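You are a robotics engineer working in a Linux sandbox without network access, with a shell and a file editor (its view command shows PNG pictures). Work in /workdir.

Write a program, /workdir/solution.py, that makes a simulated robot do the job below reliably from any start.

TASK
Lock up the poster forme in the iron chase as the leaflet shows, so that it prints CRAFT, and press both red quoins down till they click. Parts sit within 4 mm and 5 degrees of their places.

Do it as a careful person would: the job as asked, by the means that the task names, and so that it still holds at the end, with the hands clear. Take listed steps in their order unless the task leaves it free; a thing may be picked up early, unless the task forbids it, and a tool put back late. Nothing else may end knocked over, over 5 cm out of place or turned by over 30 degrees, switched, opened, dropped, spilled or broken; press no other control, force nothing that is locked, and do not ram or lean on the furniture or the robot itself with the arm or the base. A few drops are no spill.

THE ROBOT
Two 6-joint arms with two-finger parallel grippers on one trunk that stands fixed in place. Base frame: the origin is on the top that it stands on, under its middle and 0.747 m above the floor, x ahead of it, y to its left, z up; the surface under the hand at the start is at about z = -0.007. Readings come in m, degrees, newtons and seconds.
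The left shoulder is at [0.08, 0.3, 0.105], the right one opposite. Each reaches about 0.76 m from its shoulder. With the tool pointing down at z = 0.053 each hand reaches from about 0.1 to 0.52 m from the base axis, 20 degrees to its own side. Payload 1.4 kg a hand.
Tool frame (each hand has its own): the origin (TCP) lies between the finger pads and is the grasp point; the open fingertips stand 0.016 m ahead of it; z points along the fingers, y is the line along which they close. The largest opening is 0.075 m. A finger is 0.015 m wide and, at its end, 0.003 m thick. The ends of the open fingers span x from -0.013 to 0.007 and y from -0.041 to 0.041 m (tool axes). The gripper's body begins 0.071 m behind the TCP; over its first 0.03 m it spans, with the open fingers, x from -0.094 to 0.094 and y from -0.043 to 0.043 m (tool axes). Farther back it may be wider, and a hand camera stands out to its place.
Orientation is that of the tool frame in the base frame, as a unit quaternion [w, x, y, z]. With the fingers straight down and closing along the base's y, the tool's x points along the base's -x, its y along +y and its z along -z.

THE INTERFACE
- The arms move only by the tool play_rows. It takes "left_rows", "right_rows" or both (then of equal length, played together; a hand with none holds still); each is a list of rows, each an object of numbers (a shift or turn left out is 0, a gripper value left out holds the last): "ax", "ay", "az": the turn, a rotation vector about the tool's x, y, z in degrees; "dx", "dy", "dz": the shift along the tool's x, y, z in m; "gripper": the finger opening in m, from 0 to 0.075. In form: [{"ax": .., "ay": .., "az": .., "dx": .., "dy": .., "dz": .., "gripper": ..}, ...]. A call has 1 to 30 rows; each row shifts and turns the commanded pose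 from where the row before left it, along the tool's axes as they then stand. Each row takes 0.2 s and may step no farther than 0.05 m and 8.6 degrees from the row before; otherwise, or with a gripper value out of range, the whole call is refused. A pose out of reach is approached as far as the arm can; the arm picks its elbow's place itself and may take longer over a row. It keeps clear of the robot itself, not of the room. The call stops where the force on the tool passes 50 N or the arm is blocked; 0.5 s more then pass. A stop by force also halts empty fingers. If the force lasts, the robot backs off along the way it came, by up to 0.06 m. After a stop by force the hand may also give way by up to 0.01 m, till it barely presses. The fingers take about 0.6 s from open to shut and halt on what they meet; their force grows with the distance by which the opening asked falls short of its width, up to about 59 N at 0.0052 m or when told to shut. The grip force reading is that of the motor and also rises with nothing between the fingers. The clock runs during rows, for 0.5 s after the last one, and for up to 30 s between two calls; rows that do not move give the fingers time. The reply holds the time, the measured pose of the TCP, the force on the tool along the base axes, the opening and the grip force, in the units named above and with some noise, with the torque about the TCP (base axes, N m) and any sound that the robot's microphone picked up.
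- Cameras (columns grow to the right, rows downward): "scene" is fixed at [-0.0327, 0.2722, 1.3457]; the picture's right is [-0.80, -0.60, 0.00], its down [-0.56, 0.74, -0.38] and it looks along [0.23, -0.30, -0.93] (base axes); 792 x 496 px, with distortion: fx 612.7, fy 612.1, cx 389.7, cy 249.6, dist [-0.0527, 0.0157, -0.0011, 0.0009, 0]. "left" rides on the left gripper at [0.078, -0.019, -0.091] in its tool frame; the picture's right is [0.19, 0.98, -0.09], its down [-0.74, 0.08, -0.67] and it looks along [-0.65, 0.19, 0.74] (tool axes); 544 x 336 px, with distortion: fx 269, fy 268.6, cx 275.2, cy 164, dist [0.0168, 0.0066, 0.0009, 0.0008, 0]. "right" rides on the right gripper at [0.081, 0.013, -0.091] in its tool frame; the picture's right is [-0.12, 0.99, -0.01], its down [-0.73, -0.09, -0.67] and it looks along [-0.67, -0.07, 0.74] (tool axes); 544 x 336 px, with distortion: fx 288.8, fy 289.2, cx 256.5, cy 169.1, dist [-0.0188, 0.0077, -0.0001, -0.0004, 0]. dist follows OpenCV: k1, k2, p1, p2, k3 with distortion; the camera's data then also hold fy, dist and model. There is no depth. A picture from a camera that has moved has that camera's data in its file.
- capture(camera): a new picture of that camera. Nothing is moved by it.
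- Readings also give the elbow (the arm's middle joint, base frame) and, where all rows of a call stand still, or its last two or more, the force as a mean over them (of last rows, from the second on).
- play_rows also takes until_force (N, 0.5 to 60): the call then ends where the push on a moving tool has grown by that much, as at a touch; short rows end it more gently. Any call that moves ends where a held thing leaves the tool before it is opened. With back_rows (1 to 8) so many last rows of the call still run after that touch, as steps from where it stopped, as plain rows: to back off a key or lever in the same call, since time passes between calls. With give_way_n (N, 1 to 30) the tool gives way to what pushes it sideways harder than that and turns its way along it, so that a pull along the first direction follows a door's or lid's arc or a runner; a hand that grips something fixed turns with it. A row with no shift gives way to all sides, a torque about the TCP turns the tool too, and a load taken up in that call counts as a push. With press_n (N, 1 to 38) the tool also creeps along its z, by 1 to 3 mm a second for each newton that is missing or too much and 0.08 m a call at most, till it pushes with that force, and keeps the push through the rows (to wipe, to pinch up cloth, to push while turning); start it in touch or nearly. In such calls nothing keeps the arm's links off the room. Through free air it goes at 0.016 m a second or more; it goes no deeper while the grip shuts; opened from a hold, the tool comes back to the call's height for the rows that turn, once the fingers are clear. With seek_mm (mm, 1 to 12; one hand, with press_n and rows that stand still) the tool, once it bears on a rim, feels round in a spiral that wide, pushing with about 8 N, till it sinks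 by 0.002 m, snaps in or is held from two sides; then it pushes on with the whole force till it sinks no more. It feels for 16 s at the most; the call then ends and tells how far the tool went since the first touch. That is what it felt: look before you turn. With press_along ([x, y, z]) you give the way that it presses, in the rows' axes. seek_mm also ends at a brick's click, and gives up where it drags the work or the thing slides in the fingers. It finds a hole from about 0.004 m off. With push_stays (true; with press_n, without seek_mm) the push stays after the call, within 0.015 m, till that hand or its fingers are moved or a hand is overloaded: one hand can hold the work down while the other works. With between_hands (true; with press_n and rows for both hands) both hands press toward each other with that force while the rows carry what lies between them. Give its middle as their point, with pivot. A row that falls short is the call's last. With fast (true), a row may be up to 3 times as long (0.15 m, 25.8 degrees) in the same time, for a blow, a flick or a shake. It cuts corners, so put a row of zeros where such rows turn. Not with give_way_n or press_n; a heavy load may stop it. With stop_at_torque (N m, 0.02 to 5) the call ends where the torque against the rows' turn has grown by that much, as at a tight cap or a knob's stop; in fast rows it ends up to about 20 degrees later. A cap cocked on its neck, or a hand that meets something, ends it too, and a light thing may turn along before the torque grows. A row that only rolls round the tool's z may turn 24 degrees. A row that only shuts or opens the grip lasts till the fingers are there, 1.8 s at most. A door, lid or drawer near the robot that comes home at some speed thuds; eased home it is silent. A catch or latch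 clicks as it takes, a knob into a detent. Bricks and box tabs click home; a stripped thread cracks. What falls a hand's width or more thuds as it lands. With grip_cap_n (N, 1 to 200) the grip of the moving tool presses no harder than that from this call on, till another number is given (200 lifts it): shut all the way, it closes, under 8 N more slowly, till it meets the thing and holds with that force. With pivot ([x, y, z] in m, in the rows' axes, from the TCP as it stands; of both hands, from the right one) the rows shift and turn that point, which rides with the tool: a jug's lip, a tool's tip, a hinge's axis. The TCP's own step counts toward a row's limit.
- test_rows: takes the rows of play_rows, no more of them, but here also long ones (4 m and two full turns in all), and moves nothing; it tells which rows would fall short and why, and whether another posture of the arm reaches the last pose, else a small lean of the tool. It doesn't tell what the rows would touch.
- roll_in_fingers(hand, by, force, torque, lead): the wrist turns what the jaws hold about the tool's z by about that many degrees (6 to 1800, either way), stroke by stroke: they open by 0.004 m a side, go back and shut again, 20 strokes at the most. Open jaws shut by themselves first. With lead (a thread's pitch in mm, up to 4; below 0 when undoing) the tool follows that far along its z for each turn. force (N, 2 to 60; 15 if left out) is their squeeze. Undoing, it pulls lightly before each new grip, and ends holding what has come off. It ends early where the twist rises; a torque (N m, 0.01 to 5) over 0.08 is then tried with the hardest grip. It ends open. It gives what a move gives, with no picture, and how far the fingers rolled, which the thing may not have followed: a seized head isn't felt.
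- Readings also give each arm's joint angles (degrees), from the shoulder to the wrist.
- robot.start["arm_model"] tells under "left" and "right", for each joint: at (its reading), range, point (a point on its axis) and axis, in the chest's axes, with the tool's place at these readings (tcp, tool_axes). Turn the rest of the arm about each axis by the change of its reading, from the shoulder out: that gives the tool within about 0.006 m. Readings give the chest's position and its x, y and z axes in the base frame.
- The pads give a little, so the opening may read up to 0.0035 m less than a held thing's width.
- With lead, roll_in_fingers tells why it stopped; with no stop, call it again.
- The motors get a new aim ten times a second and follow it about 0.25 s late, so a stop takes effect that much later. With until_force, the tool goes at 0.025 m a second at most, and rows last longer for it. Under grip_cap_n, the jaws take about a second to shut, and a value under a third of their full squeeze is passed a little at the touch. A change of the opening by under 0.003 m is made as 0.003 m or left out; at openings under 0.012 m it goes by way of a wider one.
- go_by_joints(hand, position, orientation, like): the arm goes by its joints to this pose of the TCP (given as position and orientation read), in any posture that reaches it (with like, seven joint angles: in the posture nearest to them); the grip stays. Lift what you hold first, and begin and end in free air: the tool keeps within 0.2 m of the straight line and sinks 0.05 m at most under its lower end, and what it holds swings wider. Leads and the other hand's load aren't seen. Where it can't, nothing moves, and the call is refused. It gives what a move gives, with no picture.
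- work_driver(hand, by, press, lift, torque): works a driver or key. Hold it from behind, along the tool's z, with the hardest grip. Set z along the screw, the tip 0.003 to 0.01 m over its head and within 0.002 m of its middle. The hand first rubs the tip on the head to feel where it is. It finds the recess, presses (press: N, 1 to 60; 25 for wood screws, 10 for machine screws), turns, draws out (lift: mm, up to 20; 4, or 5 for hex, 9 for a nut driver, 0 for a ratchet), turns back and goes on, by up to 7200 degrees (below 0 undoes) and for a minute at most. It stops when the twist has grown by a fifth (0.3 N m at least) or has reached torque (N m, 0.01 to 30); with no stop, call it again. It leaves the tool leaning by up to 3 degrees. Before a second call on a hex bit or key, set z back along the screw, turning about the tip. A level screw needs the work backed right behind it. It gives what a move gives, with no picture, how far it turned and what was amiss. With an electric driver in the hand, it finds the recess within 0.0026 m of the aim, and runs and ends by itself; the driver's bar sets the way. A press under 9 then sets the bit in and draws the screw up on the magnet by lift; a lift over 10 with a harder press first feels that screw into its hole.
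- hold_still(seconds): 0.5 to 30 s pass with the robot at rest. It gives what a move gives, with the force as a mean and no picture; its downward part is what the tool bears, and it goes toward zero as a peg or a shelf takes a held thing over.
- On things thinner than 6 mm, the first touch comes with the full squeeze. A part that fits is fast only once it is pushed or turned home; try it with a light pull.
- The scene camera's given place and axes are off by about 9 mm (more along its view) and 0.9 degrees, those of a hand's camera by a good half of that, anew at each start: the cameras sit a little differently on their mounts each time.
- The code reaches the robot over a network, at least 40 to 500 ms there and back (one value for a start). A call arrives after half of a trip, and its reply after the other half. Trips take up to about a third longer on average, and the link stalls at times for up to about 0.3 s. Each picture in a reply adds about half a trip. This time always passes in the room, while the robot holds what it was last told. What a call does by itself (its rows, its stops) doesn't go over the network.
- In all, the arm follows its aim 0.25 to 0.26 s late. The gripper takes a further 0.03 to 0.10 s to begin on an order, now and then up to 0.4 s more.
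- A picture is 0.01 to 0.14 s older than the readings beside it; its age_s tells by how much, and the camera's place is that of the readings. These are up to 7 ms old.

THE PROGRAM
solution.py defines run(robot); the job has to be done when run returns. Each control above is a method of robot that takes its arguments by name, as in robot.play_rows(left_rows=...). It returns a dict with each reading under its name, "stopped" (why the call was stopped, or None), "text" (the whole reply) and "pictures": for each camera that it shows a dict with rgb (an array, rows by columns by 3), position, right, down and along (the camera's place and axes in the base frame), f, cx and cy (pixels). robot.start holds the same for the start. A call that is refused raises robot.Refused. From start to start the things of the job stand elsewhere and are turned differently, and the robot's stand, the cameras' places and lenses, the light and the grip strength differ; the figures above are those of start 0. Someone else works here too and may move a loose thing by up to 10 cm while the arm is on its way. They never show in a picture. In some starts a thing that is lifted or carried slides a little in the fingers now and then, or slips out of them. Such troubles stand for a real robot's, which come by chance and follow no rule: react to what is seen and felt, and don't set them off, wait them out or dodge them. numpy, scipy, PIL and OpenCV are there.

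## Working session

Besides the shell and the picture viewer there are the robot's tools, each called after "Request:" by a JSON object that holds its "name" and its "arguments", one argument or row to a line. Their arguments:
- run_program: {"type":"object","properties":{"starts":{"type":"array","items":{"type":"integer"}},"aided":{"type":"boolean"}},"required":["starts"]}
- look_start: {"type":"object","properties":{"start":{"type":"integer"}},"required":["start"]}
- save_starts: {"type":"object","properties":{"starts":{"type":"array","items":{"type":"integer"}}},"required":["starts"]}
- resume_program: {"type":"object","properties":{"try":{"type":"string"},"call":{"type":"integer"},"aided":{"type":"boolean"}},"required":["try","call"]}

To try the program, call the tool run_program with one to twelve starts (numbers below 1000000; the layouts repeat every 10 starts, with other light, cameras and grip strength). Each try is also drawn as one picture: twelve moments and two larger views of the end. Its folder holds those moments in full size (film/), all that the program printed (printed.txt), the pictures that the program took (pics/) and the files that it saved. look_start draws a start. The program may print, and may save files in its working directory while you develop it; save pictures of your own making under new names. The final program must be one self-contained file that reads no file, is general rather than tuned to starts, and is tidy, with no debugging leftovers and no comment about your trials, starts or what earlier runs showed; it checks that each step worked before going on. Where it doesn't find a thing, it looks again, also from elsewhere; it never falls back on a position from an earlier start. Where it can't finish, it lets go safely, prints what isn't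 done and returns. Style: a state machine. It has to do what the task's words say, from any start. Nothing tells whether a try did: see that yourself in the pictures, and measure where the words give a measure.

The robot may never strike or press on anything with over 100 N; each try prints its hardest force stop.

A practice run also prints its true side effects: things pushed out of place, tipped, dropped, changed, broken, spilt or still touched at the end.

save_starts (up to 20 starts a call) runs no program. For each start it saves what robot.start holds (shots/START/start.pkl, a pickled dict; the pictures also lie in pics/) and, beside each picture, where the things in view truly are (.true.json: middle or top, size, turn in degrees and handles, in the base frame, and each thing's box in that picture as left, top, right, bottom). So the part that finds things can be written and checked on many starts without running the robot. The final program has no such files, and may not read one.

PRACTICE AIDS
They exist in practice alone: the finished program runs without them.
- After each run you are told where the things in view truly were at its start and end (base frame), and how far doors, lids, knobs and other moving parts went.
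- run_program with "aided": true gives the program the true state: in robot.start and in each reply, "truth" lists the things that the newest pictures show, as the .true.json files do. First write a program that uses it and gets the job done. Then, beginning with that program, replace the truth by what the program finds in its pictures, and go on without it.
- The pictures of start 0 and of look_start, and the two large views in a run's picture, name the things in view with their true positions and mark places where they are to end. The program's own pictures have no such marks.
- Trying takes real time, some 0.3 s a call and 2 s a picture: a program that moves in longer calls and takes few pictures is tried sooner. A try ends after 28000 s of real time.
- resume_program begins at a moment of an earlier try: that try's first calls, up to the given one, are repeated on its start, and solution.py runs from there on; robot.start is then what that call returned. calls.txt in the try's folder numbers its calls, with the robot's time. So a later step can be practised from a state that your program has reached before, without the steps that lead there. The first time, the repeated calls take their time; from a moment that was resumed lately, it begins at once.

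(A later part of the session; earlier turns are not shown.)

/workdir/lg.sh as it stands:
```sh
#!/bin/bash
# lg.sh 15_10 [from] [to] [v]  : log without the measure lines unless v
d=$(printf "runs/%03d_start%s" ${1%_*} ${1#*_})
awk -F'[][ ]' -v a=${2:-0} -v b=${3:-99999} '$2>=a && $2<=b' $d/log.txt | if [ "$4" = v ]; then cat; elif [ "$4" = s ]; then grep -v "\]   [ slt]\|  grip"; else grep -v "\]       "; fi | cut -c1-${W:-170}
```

View /workdir/runs/028_start209/film.png

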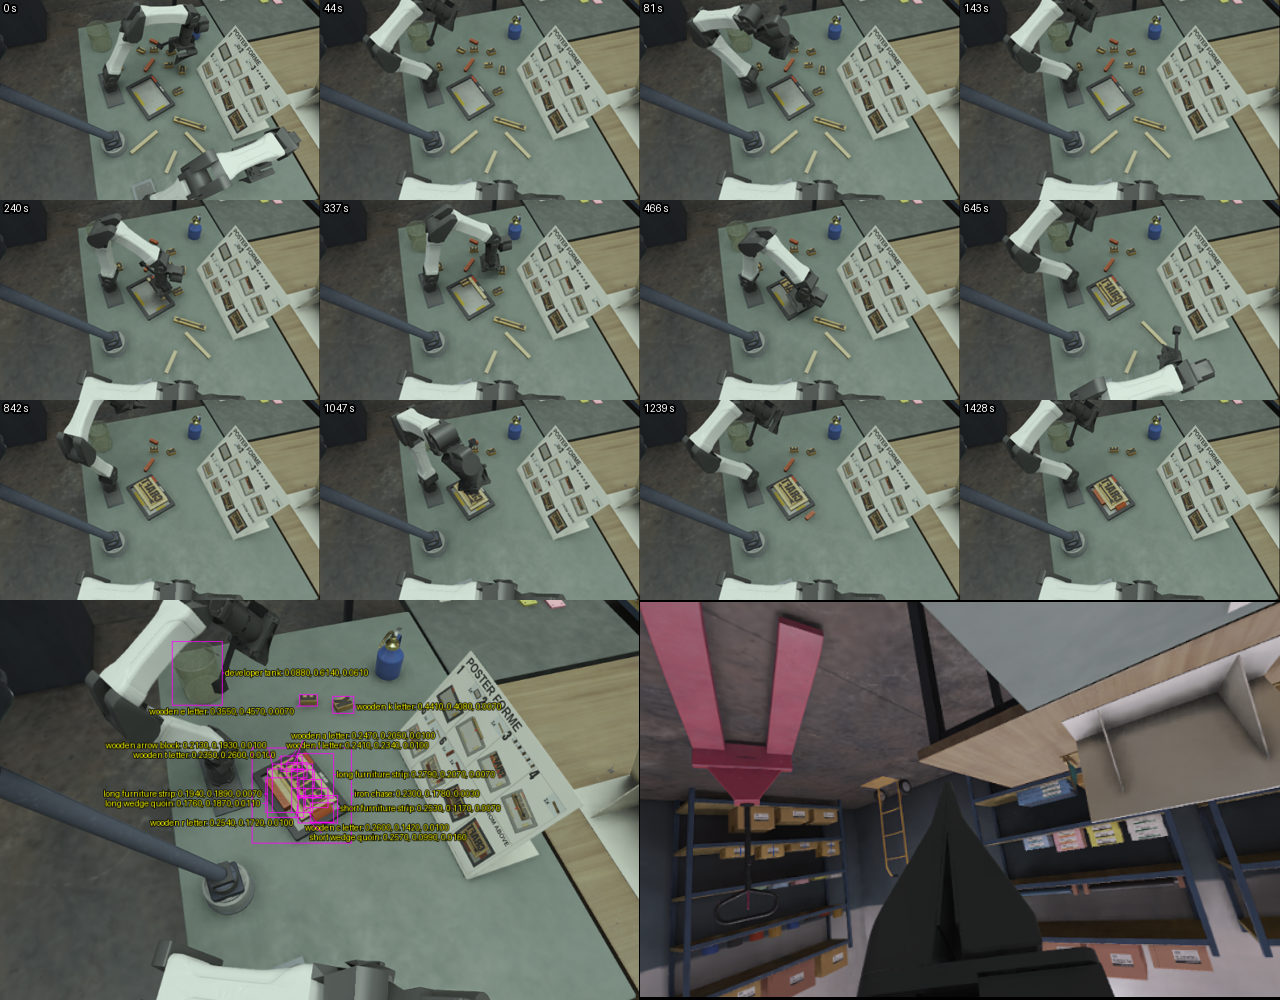

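```bash
cd /workdir && export OMP_NUM_THREADS=1 OPENBLAS_NUM_THREADS=1; ./lg.sh 28_209 693 735 | cut -c1-200; ./lg.sh 28_209 695 735 v | grep -E "chase|quoin in"; cat sh.py; python3 sh.py 28_209 163,170,180,181 2 1.3 1
```

```text
[693 1363s]   look #179 left (144.3 252.4 82.6) <9.7 -5.6 128.5 75.6 80.7 20.9>
[693 1363s]   => foot quoin (-1.5 -0.1 1.1)<-0.3> 
[693 1363s] PRESS side quoin cpu 188
[696 1367s]   travel left (225.8 116.0 69.8) err (-0.0 0.5 0.8)
[697 1367s]   look #180 left (225.9 116.3 70.5) <40.2 4.2 112.6 58.3 88.3 52.5>
[697 1367s] PRINT PRESS: the chase is not where it was
[697 1367s] RECOVER side quoin cpu 188
[697 1367s] SEARCH side quoin cpu 188
[700 1373s]   travel left (218.7 205.5 129.1) err (0.3 0.2 0.7)
[701 1373s]   look #181 left (219.1 205.7 129.9) <-0.9 -31.4 133.1 67.8 65.7 106.2>
[701 1373s] PRESS side quoin cpu 189
[704 1378s]   travel left (227.5 115.6 69.8) err (-0.3 0.0 0.0)
[705 1378s]   look #182 left (226.8 116.1 69.1) <40.1 4.6 112.5 58.4 88.4 53.2>
[705 1378s] PRINT PRESS: the chase is not where it was
[705 1378s] RECOVER side quoin cpu 189
[705 1378s] SEARCH side quoin cpu 189
[707 1383s]   travel left (196.8 395.4 259.5) err (0.1 0.1 1.7)
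[710 1389s]   travel right (243.1 117.2 147.5) err (-0.0 -1.1 0.1)
[711 1389s]   look #183 right (242.5 116.0 147.4) <44.4 22.8 93.2 46.4 42.9 108.1>
[711 1389s] PRESS side quoin cpu 189
[713 1396s]   travel right (202.6 -376.4 268.8) err (1.0 -0.9 1.5)
[716 1400s]   travel left (227.6 112.4 69.8) err (-1.2 0.5 0.1)
[717 1400s]   look #184 left (226.4 112.9 69.9) <40.6 4.9 112.1 58.4 88.1 53.0>
[717 1400s] PRINT PRESS: the chase is not where it was
[717 1400s] RECOVER side quoin cpu 189
[717 1400s] SEARCH side quoin cpu 189
[720 1406s]   travel left (223.3 170.0 127.9) err (1.0 -0.3 1.4)
[721 1406s]   look #185 left (224.3 169.7 129.2) <19.1 -20.6 123.3 68.7 77.3 110.2>
[721 1406s] PRESS side quoin cpu 190
[724 1411s]   travel left (227.2 115.5 69.8) err (-0.3 1.2 -0.1)
[725 1411s]   look #186 left (226.9 116.8 69.6) <40.0 4.5 112.5 58.4 88.3 52.8>
[725 1411s] PRINT PRESS: the chase is not where it was
[725 1411s] RECOVER side quoin cpu 190
[725 1411s] SEARCH side quoin cpu 190
[727 1416s]   travel left (196.9 395.4 259.4) err (0.4 0.8 -1.6)
[730 1422s]   travel right (230.9 156.9 111.6) err (-0.3 0.2 0.7)
[731 1422s]   look #187 right (230.8 157.0 112.4) <51.1 40.3 66.3 66.3 53.2 94.6>
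[731 1422s] UNLOAD side quoin cpu 190
[731 1422s] LEAVE side quoin cpu 190
[731 1422s] PRINT Not done: the head strip is not checked, the letter T is not checked, the letter F is not checked, the letter A is not checked, the letter R is not chec
[733 1428s]   travel right (202.5 -376.4 268.6) err (0.7 -1.7 0.9)
[733 1428s] END head strip (-0.3 0.0 -0.3)<0.2> ; letter T (-0.0 0.5 0.0)<-0.2> ; letter F (-0.0 0.3 -0.0)<0.6> ; letter A (-0.0 0.4 -0.0)<-0.1> ; letter R (0.5 0.2 0.1)<
[697 1367s]       chase  NONE sight 0.45
[697 1367s] PRINT PRESS: the chase is not where it was
[701 1373s]       chase  sup 0.96 n 357 mis 0.01 res 0.26 d (0.3 0.4 -1.5) <-0.2 0.1 0.0>
[705 1378s]       chase  NONE sight 0.46
[705 1378s] PRINT PRESS: the chase is not where it was
[711 1389s]       chase  sup 0.96 n 355 mis 0.01 res 0.36 d (3.5 -0.3 0.3) <-0.0 0.0 -0.2>
[717 1400s]       chase  NONE sight 0.46
[717 1400s] PRINT PRESS: the chase is not where it was
[721 1406s]       chase  sup 0.96 n 312 mis 0.02 res 0.30 d (-3.2 0.1 -0.2) <0.0 -0.0 0.1>
[725 1411s]       chase  NONE sight 0.46
[725 1411s] PRINT PRESS: the chase is not where it was
[731 1422s]       chase  sup 0.96 n 249 mis 0.02 res 0.39 d (2.3 1.6 0.2) <-0.0 0.0 -0.1>
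from dv import *
# python3 sh.py 14_10 30,31,32 [cols] [scale] [overlay 0/1]
a=sys.argv
ks=[k for p in a[2].split(',') for k in (range(int(p.split('-')[0]),int(p.split('-')[1])+1) if '-' in p else [int(p)])]
show(a[1],ks,int(a[3]) if len(a)>3 else 3,int(a[4]) if len(a)>4 else 1,len(a)<6 or a[5]=='1',crop=eval(a[6]) if len(a)>6 else None)Traceback (most recent call last):
  File "/workdir/sh.py", line 5, in <module>
    show(a[1],ks,int(a[3]) if len(a)>3 else 3,int(a[4]) if len(a)>4 else 1,len(a)<6 or a[5]=='1',crop=eval(a[6]) if len(a)>6 else None)
                                              ~~~^^^^^^
ValueError: invalid literal for int() with base 10: '1.3'
```

View /workdir/v/a.png

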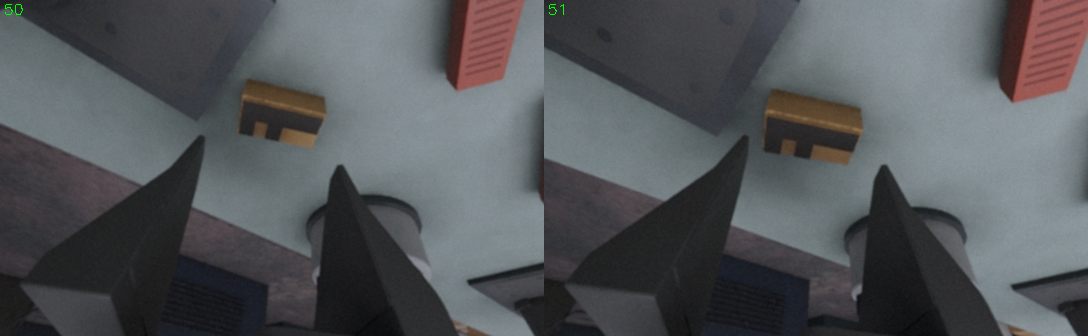

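```bash
cd /workdir && export OMP_NUM_THREADS=1 OPENBLAS_NUM_THREADS=1; python3 sh.py 28_209 163,169,170,180,181,183 2 1 1; cp v/a.png v/b.png;  python3 sh.py 28_209 163,169,170,180,181,183 2 1 0; cat dv.py; cat src/c_vision.py
```

```text
from lib import *
import pickle,glob,time,sys
from mont import mont
np.set_printoptions(precision=3,suppress=True,linewidth=170)
def overlay(pic,items,s=1,gain=1,only=None):
    im=cv2.resize(np.clip(pic.rgb[...,::-1]*gain*110/pic.level,0,255).astype('u1'),None,fx=s,fy=s,interpolation=cv2.INTER_CUBIC)
    for k,it in enumerate(items[:only]):
        sk=Sketch(pic,[it]+items[:k]+items[k+1:],fine=2)
        for u in sk.edges()[1]:
            x,y=np.rint((u+.5)*s-.5).astype(int); im[y:y+1+(s>2),x:x+1+(s>2)]=(255,255,0) if k%2 else (255,0,255)
    return im
import lib,io
lib.Body.topples=0
class Up(pickle.Unpickler):
    def persistent_load(s,p):
        if p in('robot','big'): return None
        if p[1:] in SHAPES and p[0]=='S': return SHAPES[p[1:]]
        return getattr(lib,p)
_R={}
def rundir(r):
    a,b=str(r).split('_');return f'/workdir/runs/{int(a):03d}_start{b}'
def runof(r):
    if r not in _R: _R.clear();_R[r]=pickle.load(open(rundir(r)+'/snaps.pkl','rb'))
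    return _R[r]
def snap(r,k,obst=False):
    R=runof(r);s=R['snaps'][k];J=Up(io.BytesIO(s['job'])).load();d=dict(s['data']);d['rgb']=cv2.imdecode(np.frombuffer(d['rgb'],'u1'),1)
    v=View(*s['view'],Picture(d,J.world.gains[s['view'][0]]));J.world.attend(v);J.truth=s['truth']
    if obst: J.planner.set_obstacles([h for n,h in R['heights'] if n<=k%len(R['snaps'])+1][-1].astype(float))
    return J,v
def show(r,ks,n=3,s=1,ov=True,out='v/a.png',crop=None):
    ims=[]
    for k in ks:
        J,v=snap(r,k);W=J.world
        im=overlay(v.picture,[W.expect(v,v.hand)[0]]+W.scenery(v) if ov else [],s)
        if crop: im=np.ascontiguousarray(im[crop[1]*s:crop[3]*s,crop[0]*s:crop[2]*s])
        cv2.putText(im,str(k),(3,14),0,.5,(0,255,0),1);ims.append(im)
    mont(ims,n,out)
def spy_locals(fn,name,*a,**k):
    got=[]
    def prof(fr,ev,arg):
        if ev=='return' and fr.f_code.co_name==name: got.append(dict(fr.f_locals,ret=arg))
    sys.setprofile(prof)
    try: r=fn(*a,**k)
    finally: sys.setprofile(None)
    return r,got
def draw_refine(g,size=420):
    p=g['picture'];sk=g['sketch'];lo=sk.low;s=max(1,min(5,int(size/sk.size.max())))
    im=cv2.resize(np.clip(p.rgb[sk.crop][...,::-1]*110/p.level,0,255).astype('u1'),None,fx=s,fy=s,interpolation=cv2.INTER_CUBIC)
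    if 'met' in g:
        for u,m,f,t in zip(p.project(apply(g['pose'],g['points'])),g['met'],g['found'],g['trust']):
            x,y=np.rint((u-lo+.5)*s-.5).astype(int);k=1+(t>.5)+(m==0);im[y:y+k,x:x+k]=(0,255,0) if m else (0,255,255) if f else (0,0,255)
    return im


# -------------------------------------------------------------------- vision

Item = namedtuple('Item', 'shape pose scale')
Match = namedtuple('Match', 'pose scale information gradient support count misfit residue weakest')
NEAREST = 0.02
CONTRAST = np.array([[.33, .34, .33], [.8, -.8, 0], [.35, .35, -.7]], 'f4')


def sample(image, uv):
    flat = np.ascontiguousarray(uv, 'f4').reshape(len(uv), -1, 2)
    values = cv2.remap(image, flat, None, cv2.INTER_LINEAR, borderMode=cv2.BORDER_REPLICATE)
    return values.reshape(uv.shape[:-1] + image.shape[2:])


def blur(image, sigma):
    return cv2.GaussianBlur(image, (0, 0), sigma)


def disc(radius):
    return cv2.getStructuringElement(cv2.MORPH_ELLIPSE, (2 * radius + 1, 2 * radius + 1))


def grow(mask, radius):
    return cv2.dilate(mask.astype('u1'), disc(radius)) > 0


def shrink(mask, radius):
    return cv2.erode(mask.astype('u1'), disc(radius)) > 0


def in_front(loop):
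    """The part of a polygon that lies before the camera."""
    if loop[:, 2].min() > NEAREST:
        return loop
    points = []
    for a, b in pairs(loop):
        points += [a] * bool(a[2] > NEAREST)
        if (a[2] > NEAREST) != (b[2] > NEAREST):
            points.append(a + (b - a) * (NEAREST - a[2]) / (b[2] - a[2]))
    return np.reshape(points, (-1, 3))


class Picture:
    """An undistorted picture. All poses given to it are in its camera's frame."""

    def __init__(self, data, gains=(1, 1, 1)):
        self.height, self.width = data['rgb'].shape[:2]
        self.whole = np.zeros(2, int), np.array([self.width, self.height])
        self.f, self.centre = data['f'], np.array([data['cx'], data['cy']])
        ideal = np.array([[self.f, 0, data['cx']], [0, self.f, data['cy']], [0, 0, 1]])
        lens = ideal.copy()
        lens[1, 1] = data.get('fy', self.f)
        maps = cv2.initUndistortRectifyMap(lens, np.array(data.get('dist', [0] * 5), float), None, ideal,
                                           (self.width, self.height), cv2.CV_32FC1)
        self.rgb = cv2.remap(data['rgb'], *maps, cv2.INTER_CUBIC, borderMode=cv2.BORDER_REPLICATE).astype('f4')
        self.valid = np.pad(((maps[0] > 5) & (maps[0] < self.width - 6) & (maps[1] > 5)
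                             & (maps[1] < self.height - 6))[6:-6, 6:-6], 6)
        self.tones = self.rgb @ CONTRAST.T
        self.clear = self.valid
        self.balance(gains)

    def balance(self, gains):
        """Works out the cues (wood or yellow, red, lightness) under this white balance."""
        smooth = blur(self.rgb, 0.7)
        burnt = np.clip((smooth.max(2, keepdims=True) - 235) / 15, 0, 1)
        smooth = smooth * np.float32(gains)
        self.level = np.median(smooth[:self.height // 2])
        r, g, b = np.log(smooth + 0.06 * self.level).transpose(2, 0, 1)
        light = (r + g + b) / 3 - np.log(self.level)
        self.hues = np.dstack([r - g, g - b, light])
        plain = np.float32((np.abs(light) < 0.45) & (r - b < 0.1))
        sums = blur(np.dstack([plain * (r - b), plain * light, plain])[::8, ::8], 5)
        usual = cv2.resize(sums[..., :2] / (sums[..., 2:] + 0.02), (self.width, self.height))
        light = light - usual[..., 1]
        red = np.clip((r - g - 0.45 * np.maximum(g - b, 0) - 0.18) / 0.15, 0, 1)
        warm = np.clip((r - b - usual[..., 0] + 0.3 * np.minimum(light, 0) - 0.09 - 0.1 * burnt[..., 0]) / 0.15, 0, 1)
        self.tinted = np.maximum(warm, red)
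        self.cues = np.dstack([warm * (1 - cv2.dilate(red, disc(2))), red, np.clip(0.7 * light, -0.9, 0.4)])

    def project(self, points):
        return points[..., :2] / np.maximum(points[..., 2:], 0.005) * self.f + self.centre

    def rays(self, uv):
        return np.concatenate([(uv - self.centre) / self.f, np.ones(np.shape(uv)[:-1] + (1,))], -1)

    def lookup(self, mask, points):
        x, y = np.moveaxis(np.rint(self.project(points)).astype(int), -1, 0)
        return mask[y.clip(0, self.height - 1), x.clip(0, self.width - 1)] & (points[..., 2] > NEAREST)

    def window(self, item, margin):
        points = apply(item.pose, item.shape.corners * item.scale)
        if points[:, 2].min() < NEAREST:
            points = apply(item.pose, item.shape.points * item.scale)
            points = points[points[:, 2] >= min(NEAREST, points[:, 2].max())]
        uv = self.project(points)
        low = np.clip(uv.min(0) - margin, 0, (self.width - 2, self.height - 2)).astype(int)
        return low, np.clip(uv.max(0) + margin, low + 2, (self.width, self.height)).astype(int)

    def flow(self, pose, points, normals):
        """How far the edge points move along their picture normals per step of the pose."""
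        P = apply(pose, points)
        pull = np.c_[normals, -(normals * P[:, :2]).sum(1) / P[:, 2]] * (self.f / P[:, 2:]) @ pose[:3, :3]
        return np.c_[np.cross(points, pull), pull]


class Sketch:
    """What a window of a picture would show of the items; the first item is the subject."""

    def __init__(self, picture, items, window=None, fine=3):
        self.picture, self.subject, self.fine = picture, items[0], fine
        self.low, high = window or picture.window(items[0], 12)
        self.size = high - self.low
        self.crop = np.s_[self.low[1]:high[1], self.low[0]:high[0]]
        self.labels = np.zeros(self.size[::-1] * fine, 'i2')
        self.nearness = np.zeros(self.labels.shape, 'f4')
        materials = [TABLE]
        for item in items:
            a, b = picture.window(item, 1)
            if (a < high).all() and (b > self.low).all():
                for face, tint in zip(item.shape.faces, item.shape.tint):
                    self.draw(face, item, len(materials) + tint)
            materials += item.shape.materials
        self.materials = np.array(materials)
        self.coarse = np.ascontiguousarray(self.labels[fine // 2::fine, fine // 2::fine])
        self.own = (self.coarse > 0) & (self.coarse <= len(items[0].shape.materials))

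    def to_grid(self, uv):
        return (uv - self.low + 0.5) * self.fine - 0.5

    def draw(self, face, item, label):
        normal = item.pose[:3, :3] @ face.normal
        distance = face.normal @ face.loops[0][0] * item.scale + normal @ item.pose[:3, 3]
        if distance > -1e-4:
            return
        loops = [in_front(apply(item.pose, loop * item.scale)) for loop in face.loops]
        loops = [self.to_grid(self.picture.project(loop)) for loop in loops if len(loop)]
        if not loops:
            return
        x0, y0 = corner = np.maximum(loops[0].min(0), 0).astype(int)
        x1, y1 = np.minimum(loops[0].max(0) + 2, self.size * self.fine).astype(int)
        if x0 >= x1 or y0 >= y1:
            return
        inside = np.zeros((y1 - y0, x1 - x0), 'u1')
        cv2.fillPoly(inside, [np.rint((loop - corner) * 16).astype('i4') for loop in loops], 1, shift=4)
        cx, cy = self.to_grid(self.picture.centre)
        a, b = normal[:2] / (distance * self.picture.f * self.fine)
        near = (np.float32(a * (np.arange(x0, x1) - cx) + normal[2] / distance)
                + np.float32(b * (np.arange(y0, y1) - cy))[:, None])
        front = inside.view(bool) & (near > self.nearness[y0:y1, x0:x1])
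        np.copyto(self.nearness[y0:y1, x0:x1], near, where=front)
        np.copyto(self.labels[y0:y1, x0:x1], label, where=front)

    def paint(self, colours, sigma, shading=1):
        fine = np.take(colours, self.labels, axis=0) * shading
        return blur(cv2.resize(fine, tuple(self.size), interpolation=cv2.INTER_AREA), sigma)

    def imitation(self):
        """The sketch in the tones and the shadows that each label has in the real picture."""
        tones, near = self.picture.tones[self.crop], grow(self.own, 7) & self.picture.clear[self.crop]
        pure = (cv2.dilate(self.coarse, disc(1)) == cv2.erode(self.coarse, disc(1))) & near
        colours = np.tile(np.median(tones[::4, ::4], axis=(0, 1)), (len(self.materials), 1))
        present = np.unique(self.coarse[near])
        for label in present:
            area = (self.coarse == label) & near
            colours[label] = np.median(tones[area & pure if (area & pure).sum() > 5 else area], axis=0)
        ratio = np.log((tones[..., 0].clip(0) + 3) / (colours[self.coarse, 0].clip(0) + 3))

        def local_mean(area, sigma, default):
            cells = cv2.resize(np.dstack([ratio * area, area]), tuple(self.size // 3 + 1), interpolation=cv2.INTER_AREA)
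            total, weight = np.moveaxis(blur(cells, sigma), -1, 0)
            return (total + 0.02 * default) / (weight + 0.02)

        shading = np.tile(local_mean(pure, 4, 0), (len(colours), 1, 1))
        for label in present:
            shading[label] = local_mean(pure & (self.coarse == label), 3, shading[label])
        own = self.subject.shape.materials
        if INK in own:
            wood = colours[1 + self.subject.shape.tint[1]]
            colours[1 + own.index(INK)] = np.minimum(colours[1 + own.index(INK)], wood * (0.8, 0.8, 0.6))
        rows, columns = (np.arange(n) // (3 * self.fine) for n in self.labels.shape)
        return self.paint(colours, 0.8, np.exp(shading)[self.labels, rows[:, None], columns, None])

    def edges(self):
        """The subject's visible edge points, with their places and normals in the picture."""
        shape, pose, scale = self.subject
        P = apply(pose, shape.points * scale)
        uv = self.picture.project(P)
        along = self.picture.project(P + shape.tangents @ pose[:3, :3].T * MM) - uv
        behind = sample(cv2.erode(self.nearness, np.ones((3, 3))), np.rint(self.to_grid(uv)))
        seen = self.picture.lookup(self.picture.clear, P) & (behind * (P[:, 2] - 0.8 * MM) < 1)
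        seen &= np.linalg.norm(along, axis=1) * P[:, 2] > 0.3 * MM * self.picture.f
        index = np.flatnonzero(seen)
        index = index[np.unique((uv[index] // 2.5) @ (1, 1000), return_index=True)[1]]
        index = np.sort(index)[::1 + len(index) // 500]
        return shape.points[index] * scale, uv[index], unit(along[index])[:, ::-1] * (1, -1)


def search(picture, item, others, spread):
    """The pose within the covariance `spread` whose edges best meet those of the cues."""
    sketch = Sketch(picture, [item] + others, fine=1)
    points, uv, normals = sketch.edges()
    if len(points) < 8:
        return item.pose
    model = sketch.paint(CUES[sketch.materials], 1.0)
    jump = sample(model, uv - sketch.low + 2 * normals) - sample(model, uv - sketch.low - 2 * normals)
    keep = np.flatnonzero(np.linalg.norm(jump, axis=1) > 0.2)
    if len(keep) < 8:
        return item.pose
    keep = keep[::1 + len(keep) // 110]
    points, normals, jump = points[keep], normals[keep], jump[keep]
    values, vectors = np.linalg.eigh(spread)
    root = vectors * np.sqrt(np.maximum(values, 0))
    reach = np.sqrt(((picture.flow(item.pose, points, normals) @ root) ** 2).sum(1).mean())
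    random, best, width = np.random.default_rng(0), np.zeros((1, 6)), 1.3
    while reach * width > 1.2:
        count = 2500 if reach * width > 8 else 500
        trials = np.vstack([best, best[random.integers(len(best), size=count)] + random.normal(0, width, (count, 6))])
        steps = trials @ root.T
        moved = points @ Rotation.from_rotvec(steps[:, :3]).as_matrix().transpose(0, 2, 1) + steps[:, None, 3:]
        uv = picture.project(apply(item.pose, moved))
        gap = np.clip(reach * width / 3, 2, 5)
        cues = blur(picture.cues, gap / 2.5)
        met = ((sample(cues, uv + gap * normals) - sample(cues, uv - gap * normals)) * jump).sum(2) / (jump ** 2).sum(1)
        score = np.clip(met, -0.3, 0.8) @ unit(np.linalg.norm(jump, axis=1)) / np.sqrt(len(jump))
        best = trials[np.argsort(0.003 * (trials ** 2).sum(1) - score)[:12]]
        width /= 2.5
    return item.pose @ motion(root @ best[0])


def refine(picture, item, others, spread, rounds=((5, 3), (2, 2))):
    """Fits the pose by sliding the sketch's edge profiles over the picture. None if out of sight."""
    pose, stiffness = item.pose, np.linalg.inv(spread + 1e-12 * np.eye(6))
    taps = np.arange(-2.5, 2.6, 0.5)
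    for ranges in rounds:
        sketch = Sketch(picture, [item._replace(pose=pose)] + others)
        points, uv, normals = sketch.edges()
        if len(points) < 10:
            return None
        painted = sketch.imitation()
        model = sample(painted, (uv - sketch.low)[:, None] + normals[:, None] * taps[:, None])
        model -= model.mean(1, keepdims=True)
        power = np.sqrt((model ** 2).sum((1, 2)))
        keep = np.linalg.norm(np.diff(model[:, 3:8], axis=1), axis=2).sum(1) > 0.06 * picture.level
        if keep.sum() < 10:
            return None
        points, normals, model, power = points[keep], normals[keep], model[keep], power[keep]
        trust = np.minimum((power + np.sqrt((model[..., 1:] ** 2).sum((1, 2)))) / (0.5 * picture.level), 1)
        rows = np.arange(len(points))
        for reach in ranges:
            uv = picture.project(apply(pose, points))
            line = uv[:, None] + normals[:, None] * np.arange(-reach - 3, reach + 3.1, 0.5)[:, None]
            real = sum(sample(picture.tones, line + (normals[:, ::-1] * (a, -a))[:, None]) for a in (-.7, .7)) / 2
            real = np.lib.stride_tricks.sliding_window_view(real, len(taps), axis=1)
            real = real - real.mean(3, keepdims=True)
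            norm = np.sqrt((real ** 2).sum((2, 3)) + (0.3 * power[:, None]) ** 2) * power[:, None]
            likeness = np.einsum('nsct,ntc->ns', real, model) / norm
            peak = likeness[:, 1:-1].argmax(1) + 1
            a, b, c = (likeness[rows, peak + k] for k in (-1, 0, 1))
            slide = (peak + np.clip(0.5 * (a - c) / (a - 2 * b + c - 1e-6), -1, 1)) / 2 - reach - 0.5
            found, aim = trust * ((b > 0.6) & (b >= a) & (b >= c)), uv + normals * slide[:, None]
            for _ in range(4):
                error = ((picture.project(apply(pose, points)) - aim) * normals).sum(1)
                flow = picture.flow(pose, points, normals)
                weight = found / (1 + (3.5 * error / reach) ** 2) * min(1, 30 / trust.sum()) / 0.5 ** 2
                information, gradient = flow.T @ (flow * weight[:, None]), flow.T @ (error * weight)
                step = -np.linalg.solve(information + stiffness, gradient + stiffness @ step_of(inv(item.pose) @ pose))
                pose, gradient = pose @ motion(step), gradient + information @ step
    area = grow(sketch.own, 3) & picture.clear[sketch.crop]
    if not area.any():
        return None
    tinted, seen = CUES[sketch.materials, :2].sum(1)[sketch.coarse], picture.tinted[sketch.crop]
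    least = tinted - 0.5 * np.isin(sketch.materials, list(SHADED.values()))[sketch.coarse]
    misfit = np.abs(seen - np.clip(seen, cv2.erode(least, disc(1)), cv2.dilate(tinted, disc(2))))[area].mean()
    tones = picture.tones[sketch.crop]
    residue = np.sqrt(((tones - painted)[area] ** 2).mean() / (tones[area].var(0).mean() + 1))
    size = picture.f / apply(pose, points)[:, 2]
    met, facing = found * (np.abs(error) < np.maximum(1, 0.7 * MM * size)), (flow[:, 3:5] / size[:, None]) ** 2
    support = min(met.sum() / trust.sum(), 0.2 + ((met @ facing + 1) / (trust @ facing + 1)).min())
    sides = np.c_[facing * (points[:, :2] > 0), facing * (points[:, :2] < 0)]
    weakest = ((met @ sides + 1) / (trust @ sides + 1)).min()
    return Match(pose, item.scale, information, gradient, support, len(points), misfit, residue, weakest)


def locate(picture, item, others, spread):
    return refine(picture, item._replace(pose=search(picture, item, others, spread)), others, spread)


def rank(picture, candidates, margin, scenery=()):
    """Slides each candidate over the scenery: (how much more it explains, the share of it met, pose) for each."""
    low, high = picture.window(candidates[0], 40)
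    around = np.s_[low[1]:high[1], low[0]:high[0]]
    ground = np.median(np.append(picture.cues[around][picture.clear[around], 2], np.float32(0)))
    dark = np.clip((ground - picture.cues[..., 2] - 0.05) / 0.25, 0, 1) * (1 - picture.cues[..., :2].sum(2))
    signs = np.dstack([picture.cues[..., :2], 0.6 * dark])
    expected = np.c_[CUES[:, :2], 0.6 * (CUES.sum(1) < 0), CUES.any(1)].astype('f4')

    def painted(items, window, fine):
        sketch = Sketch(picture, items, window, fine)
        return np.dsplit(sketch.paint(expected[sketch.materials], 0.8), [3])

    known = painted(scenery, picture.whole, 1)[0] if scenery else 0 * signs
    signs = np.dstack([signs, np.ones_like(dark), (known * (2 * signs - known)).sum(2)]) * picture.clear[..., None]
    signs = np.pad(signs, ((margin, margin), (margin, margin), (0, 0)))
    results = []
    for item in candidates:
        low, high = picture.window(item, 2)
        model, cover = painted([item], (low, high), 2 if (high - low).max() < 70 else 1)
        energy = (model ** 2).sum(2)
        region, pattern = signs[low[1]:high[1] + 2 * margin, low[0]:high[0] + 2 * margin], np.dstack([2 * model, -energy, -cover])
        _, gain, _, at = cv2.minMaxLoc(sum(cv2.matchTemplate(region[..., layers].copy(), pattern[..., layers].copy(), cv2.TM_CCORR)
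                                           for layers in (np.s_[:3], np.s_[3:])))
        slide = (np.array(at) - margin) * item.pose[2, 3] / picture.f
        results.append((gain, gain / (energy.sum() + 1), shift(*slide) @ item.pose))
    return results
```

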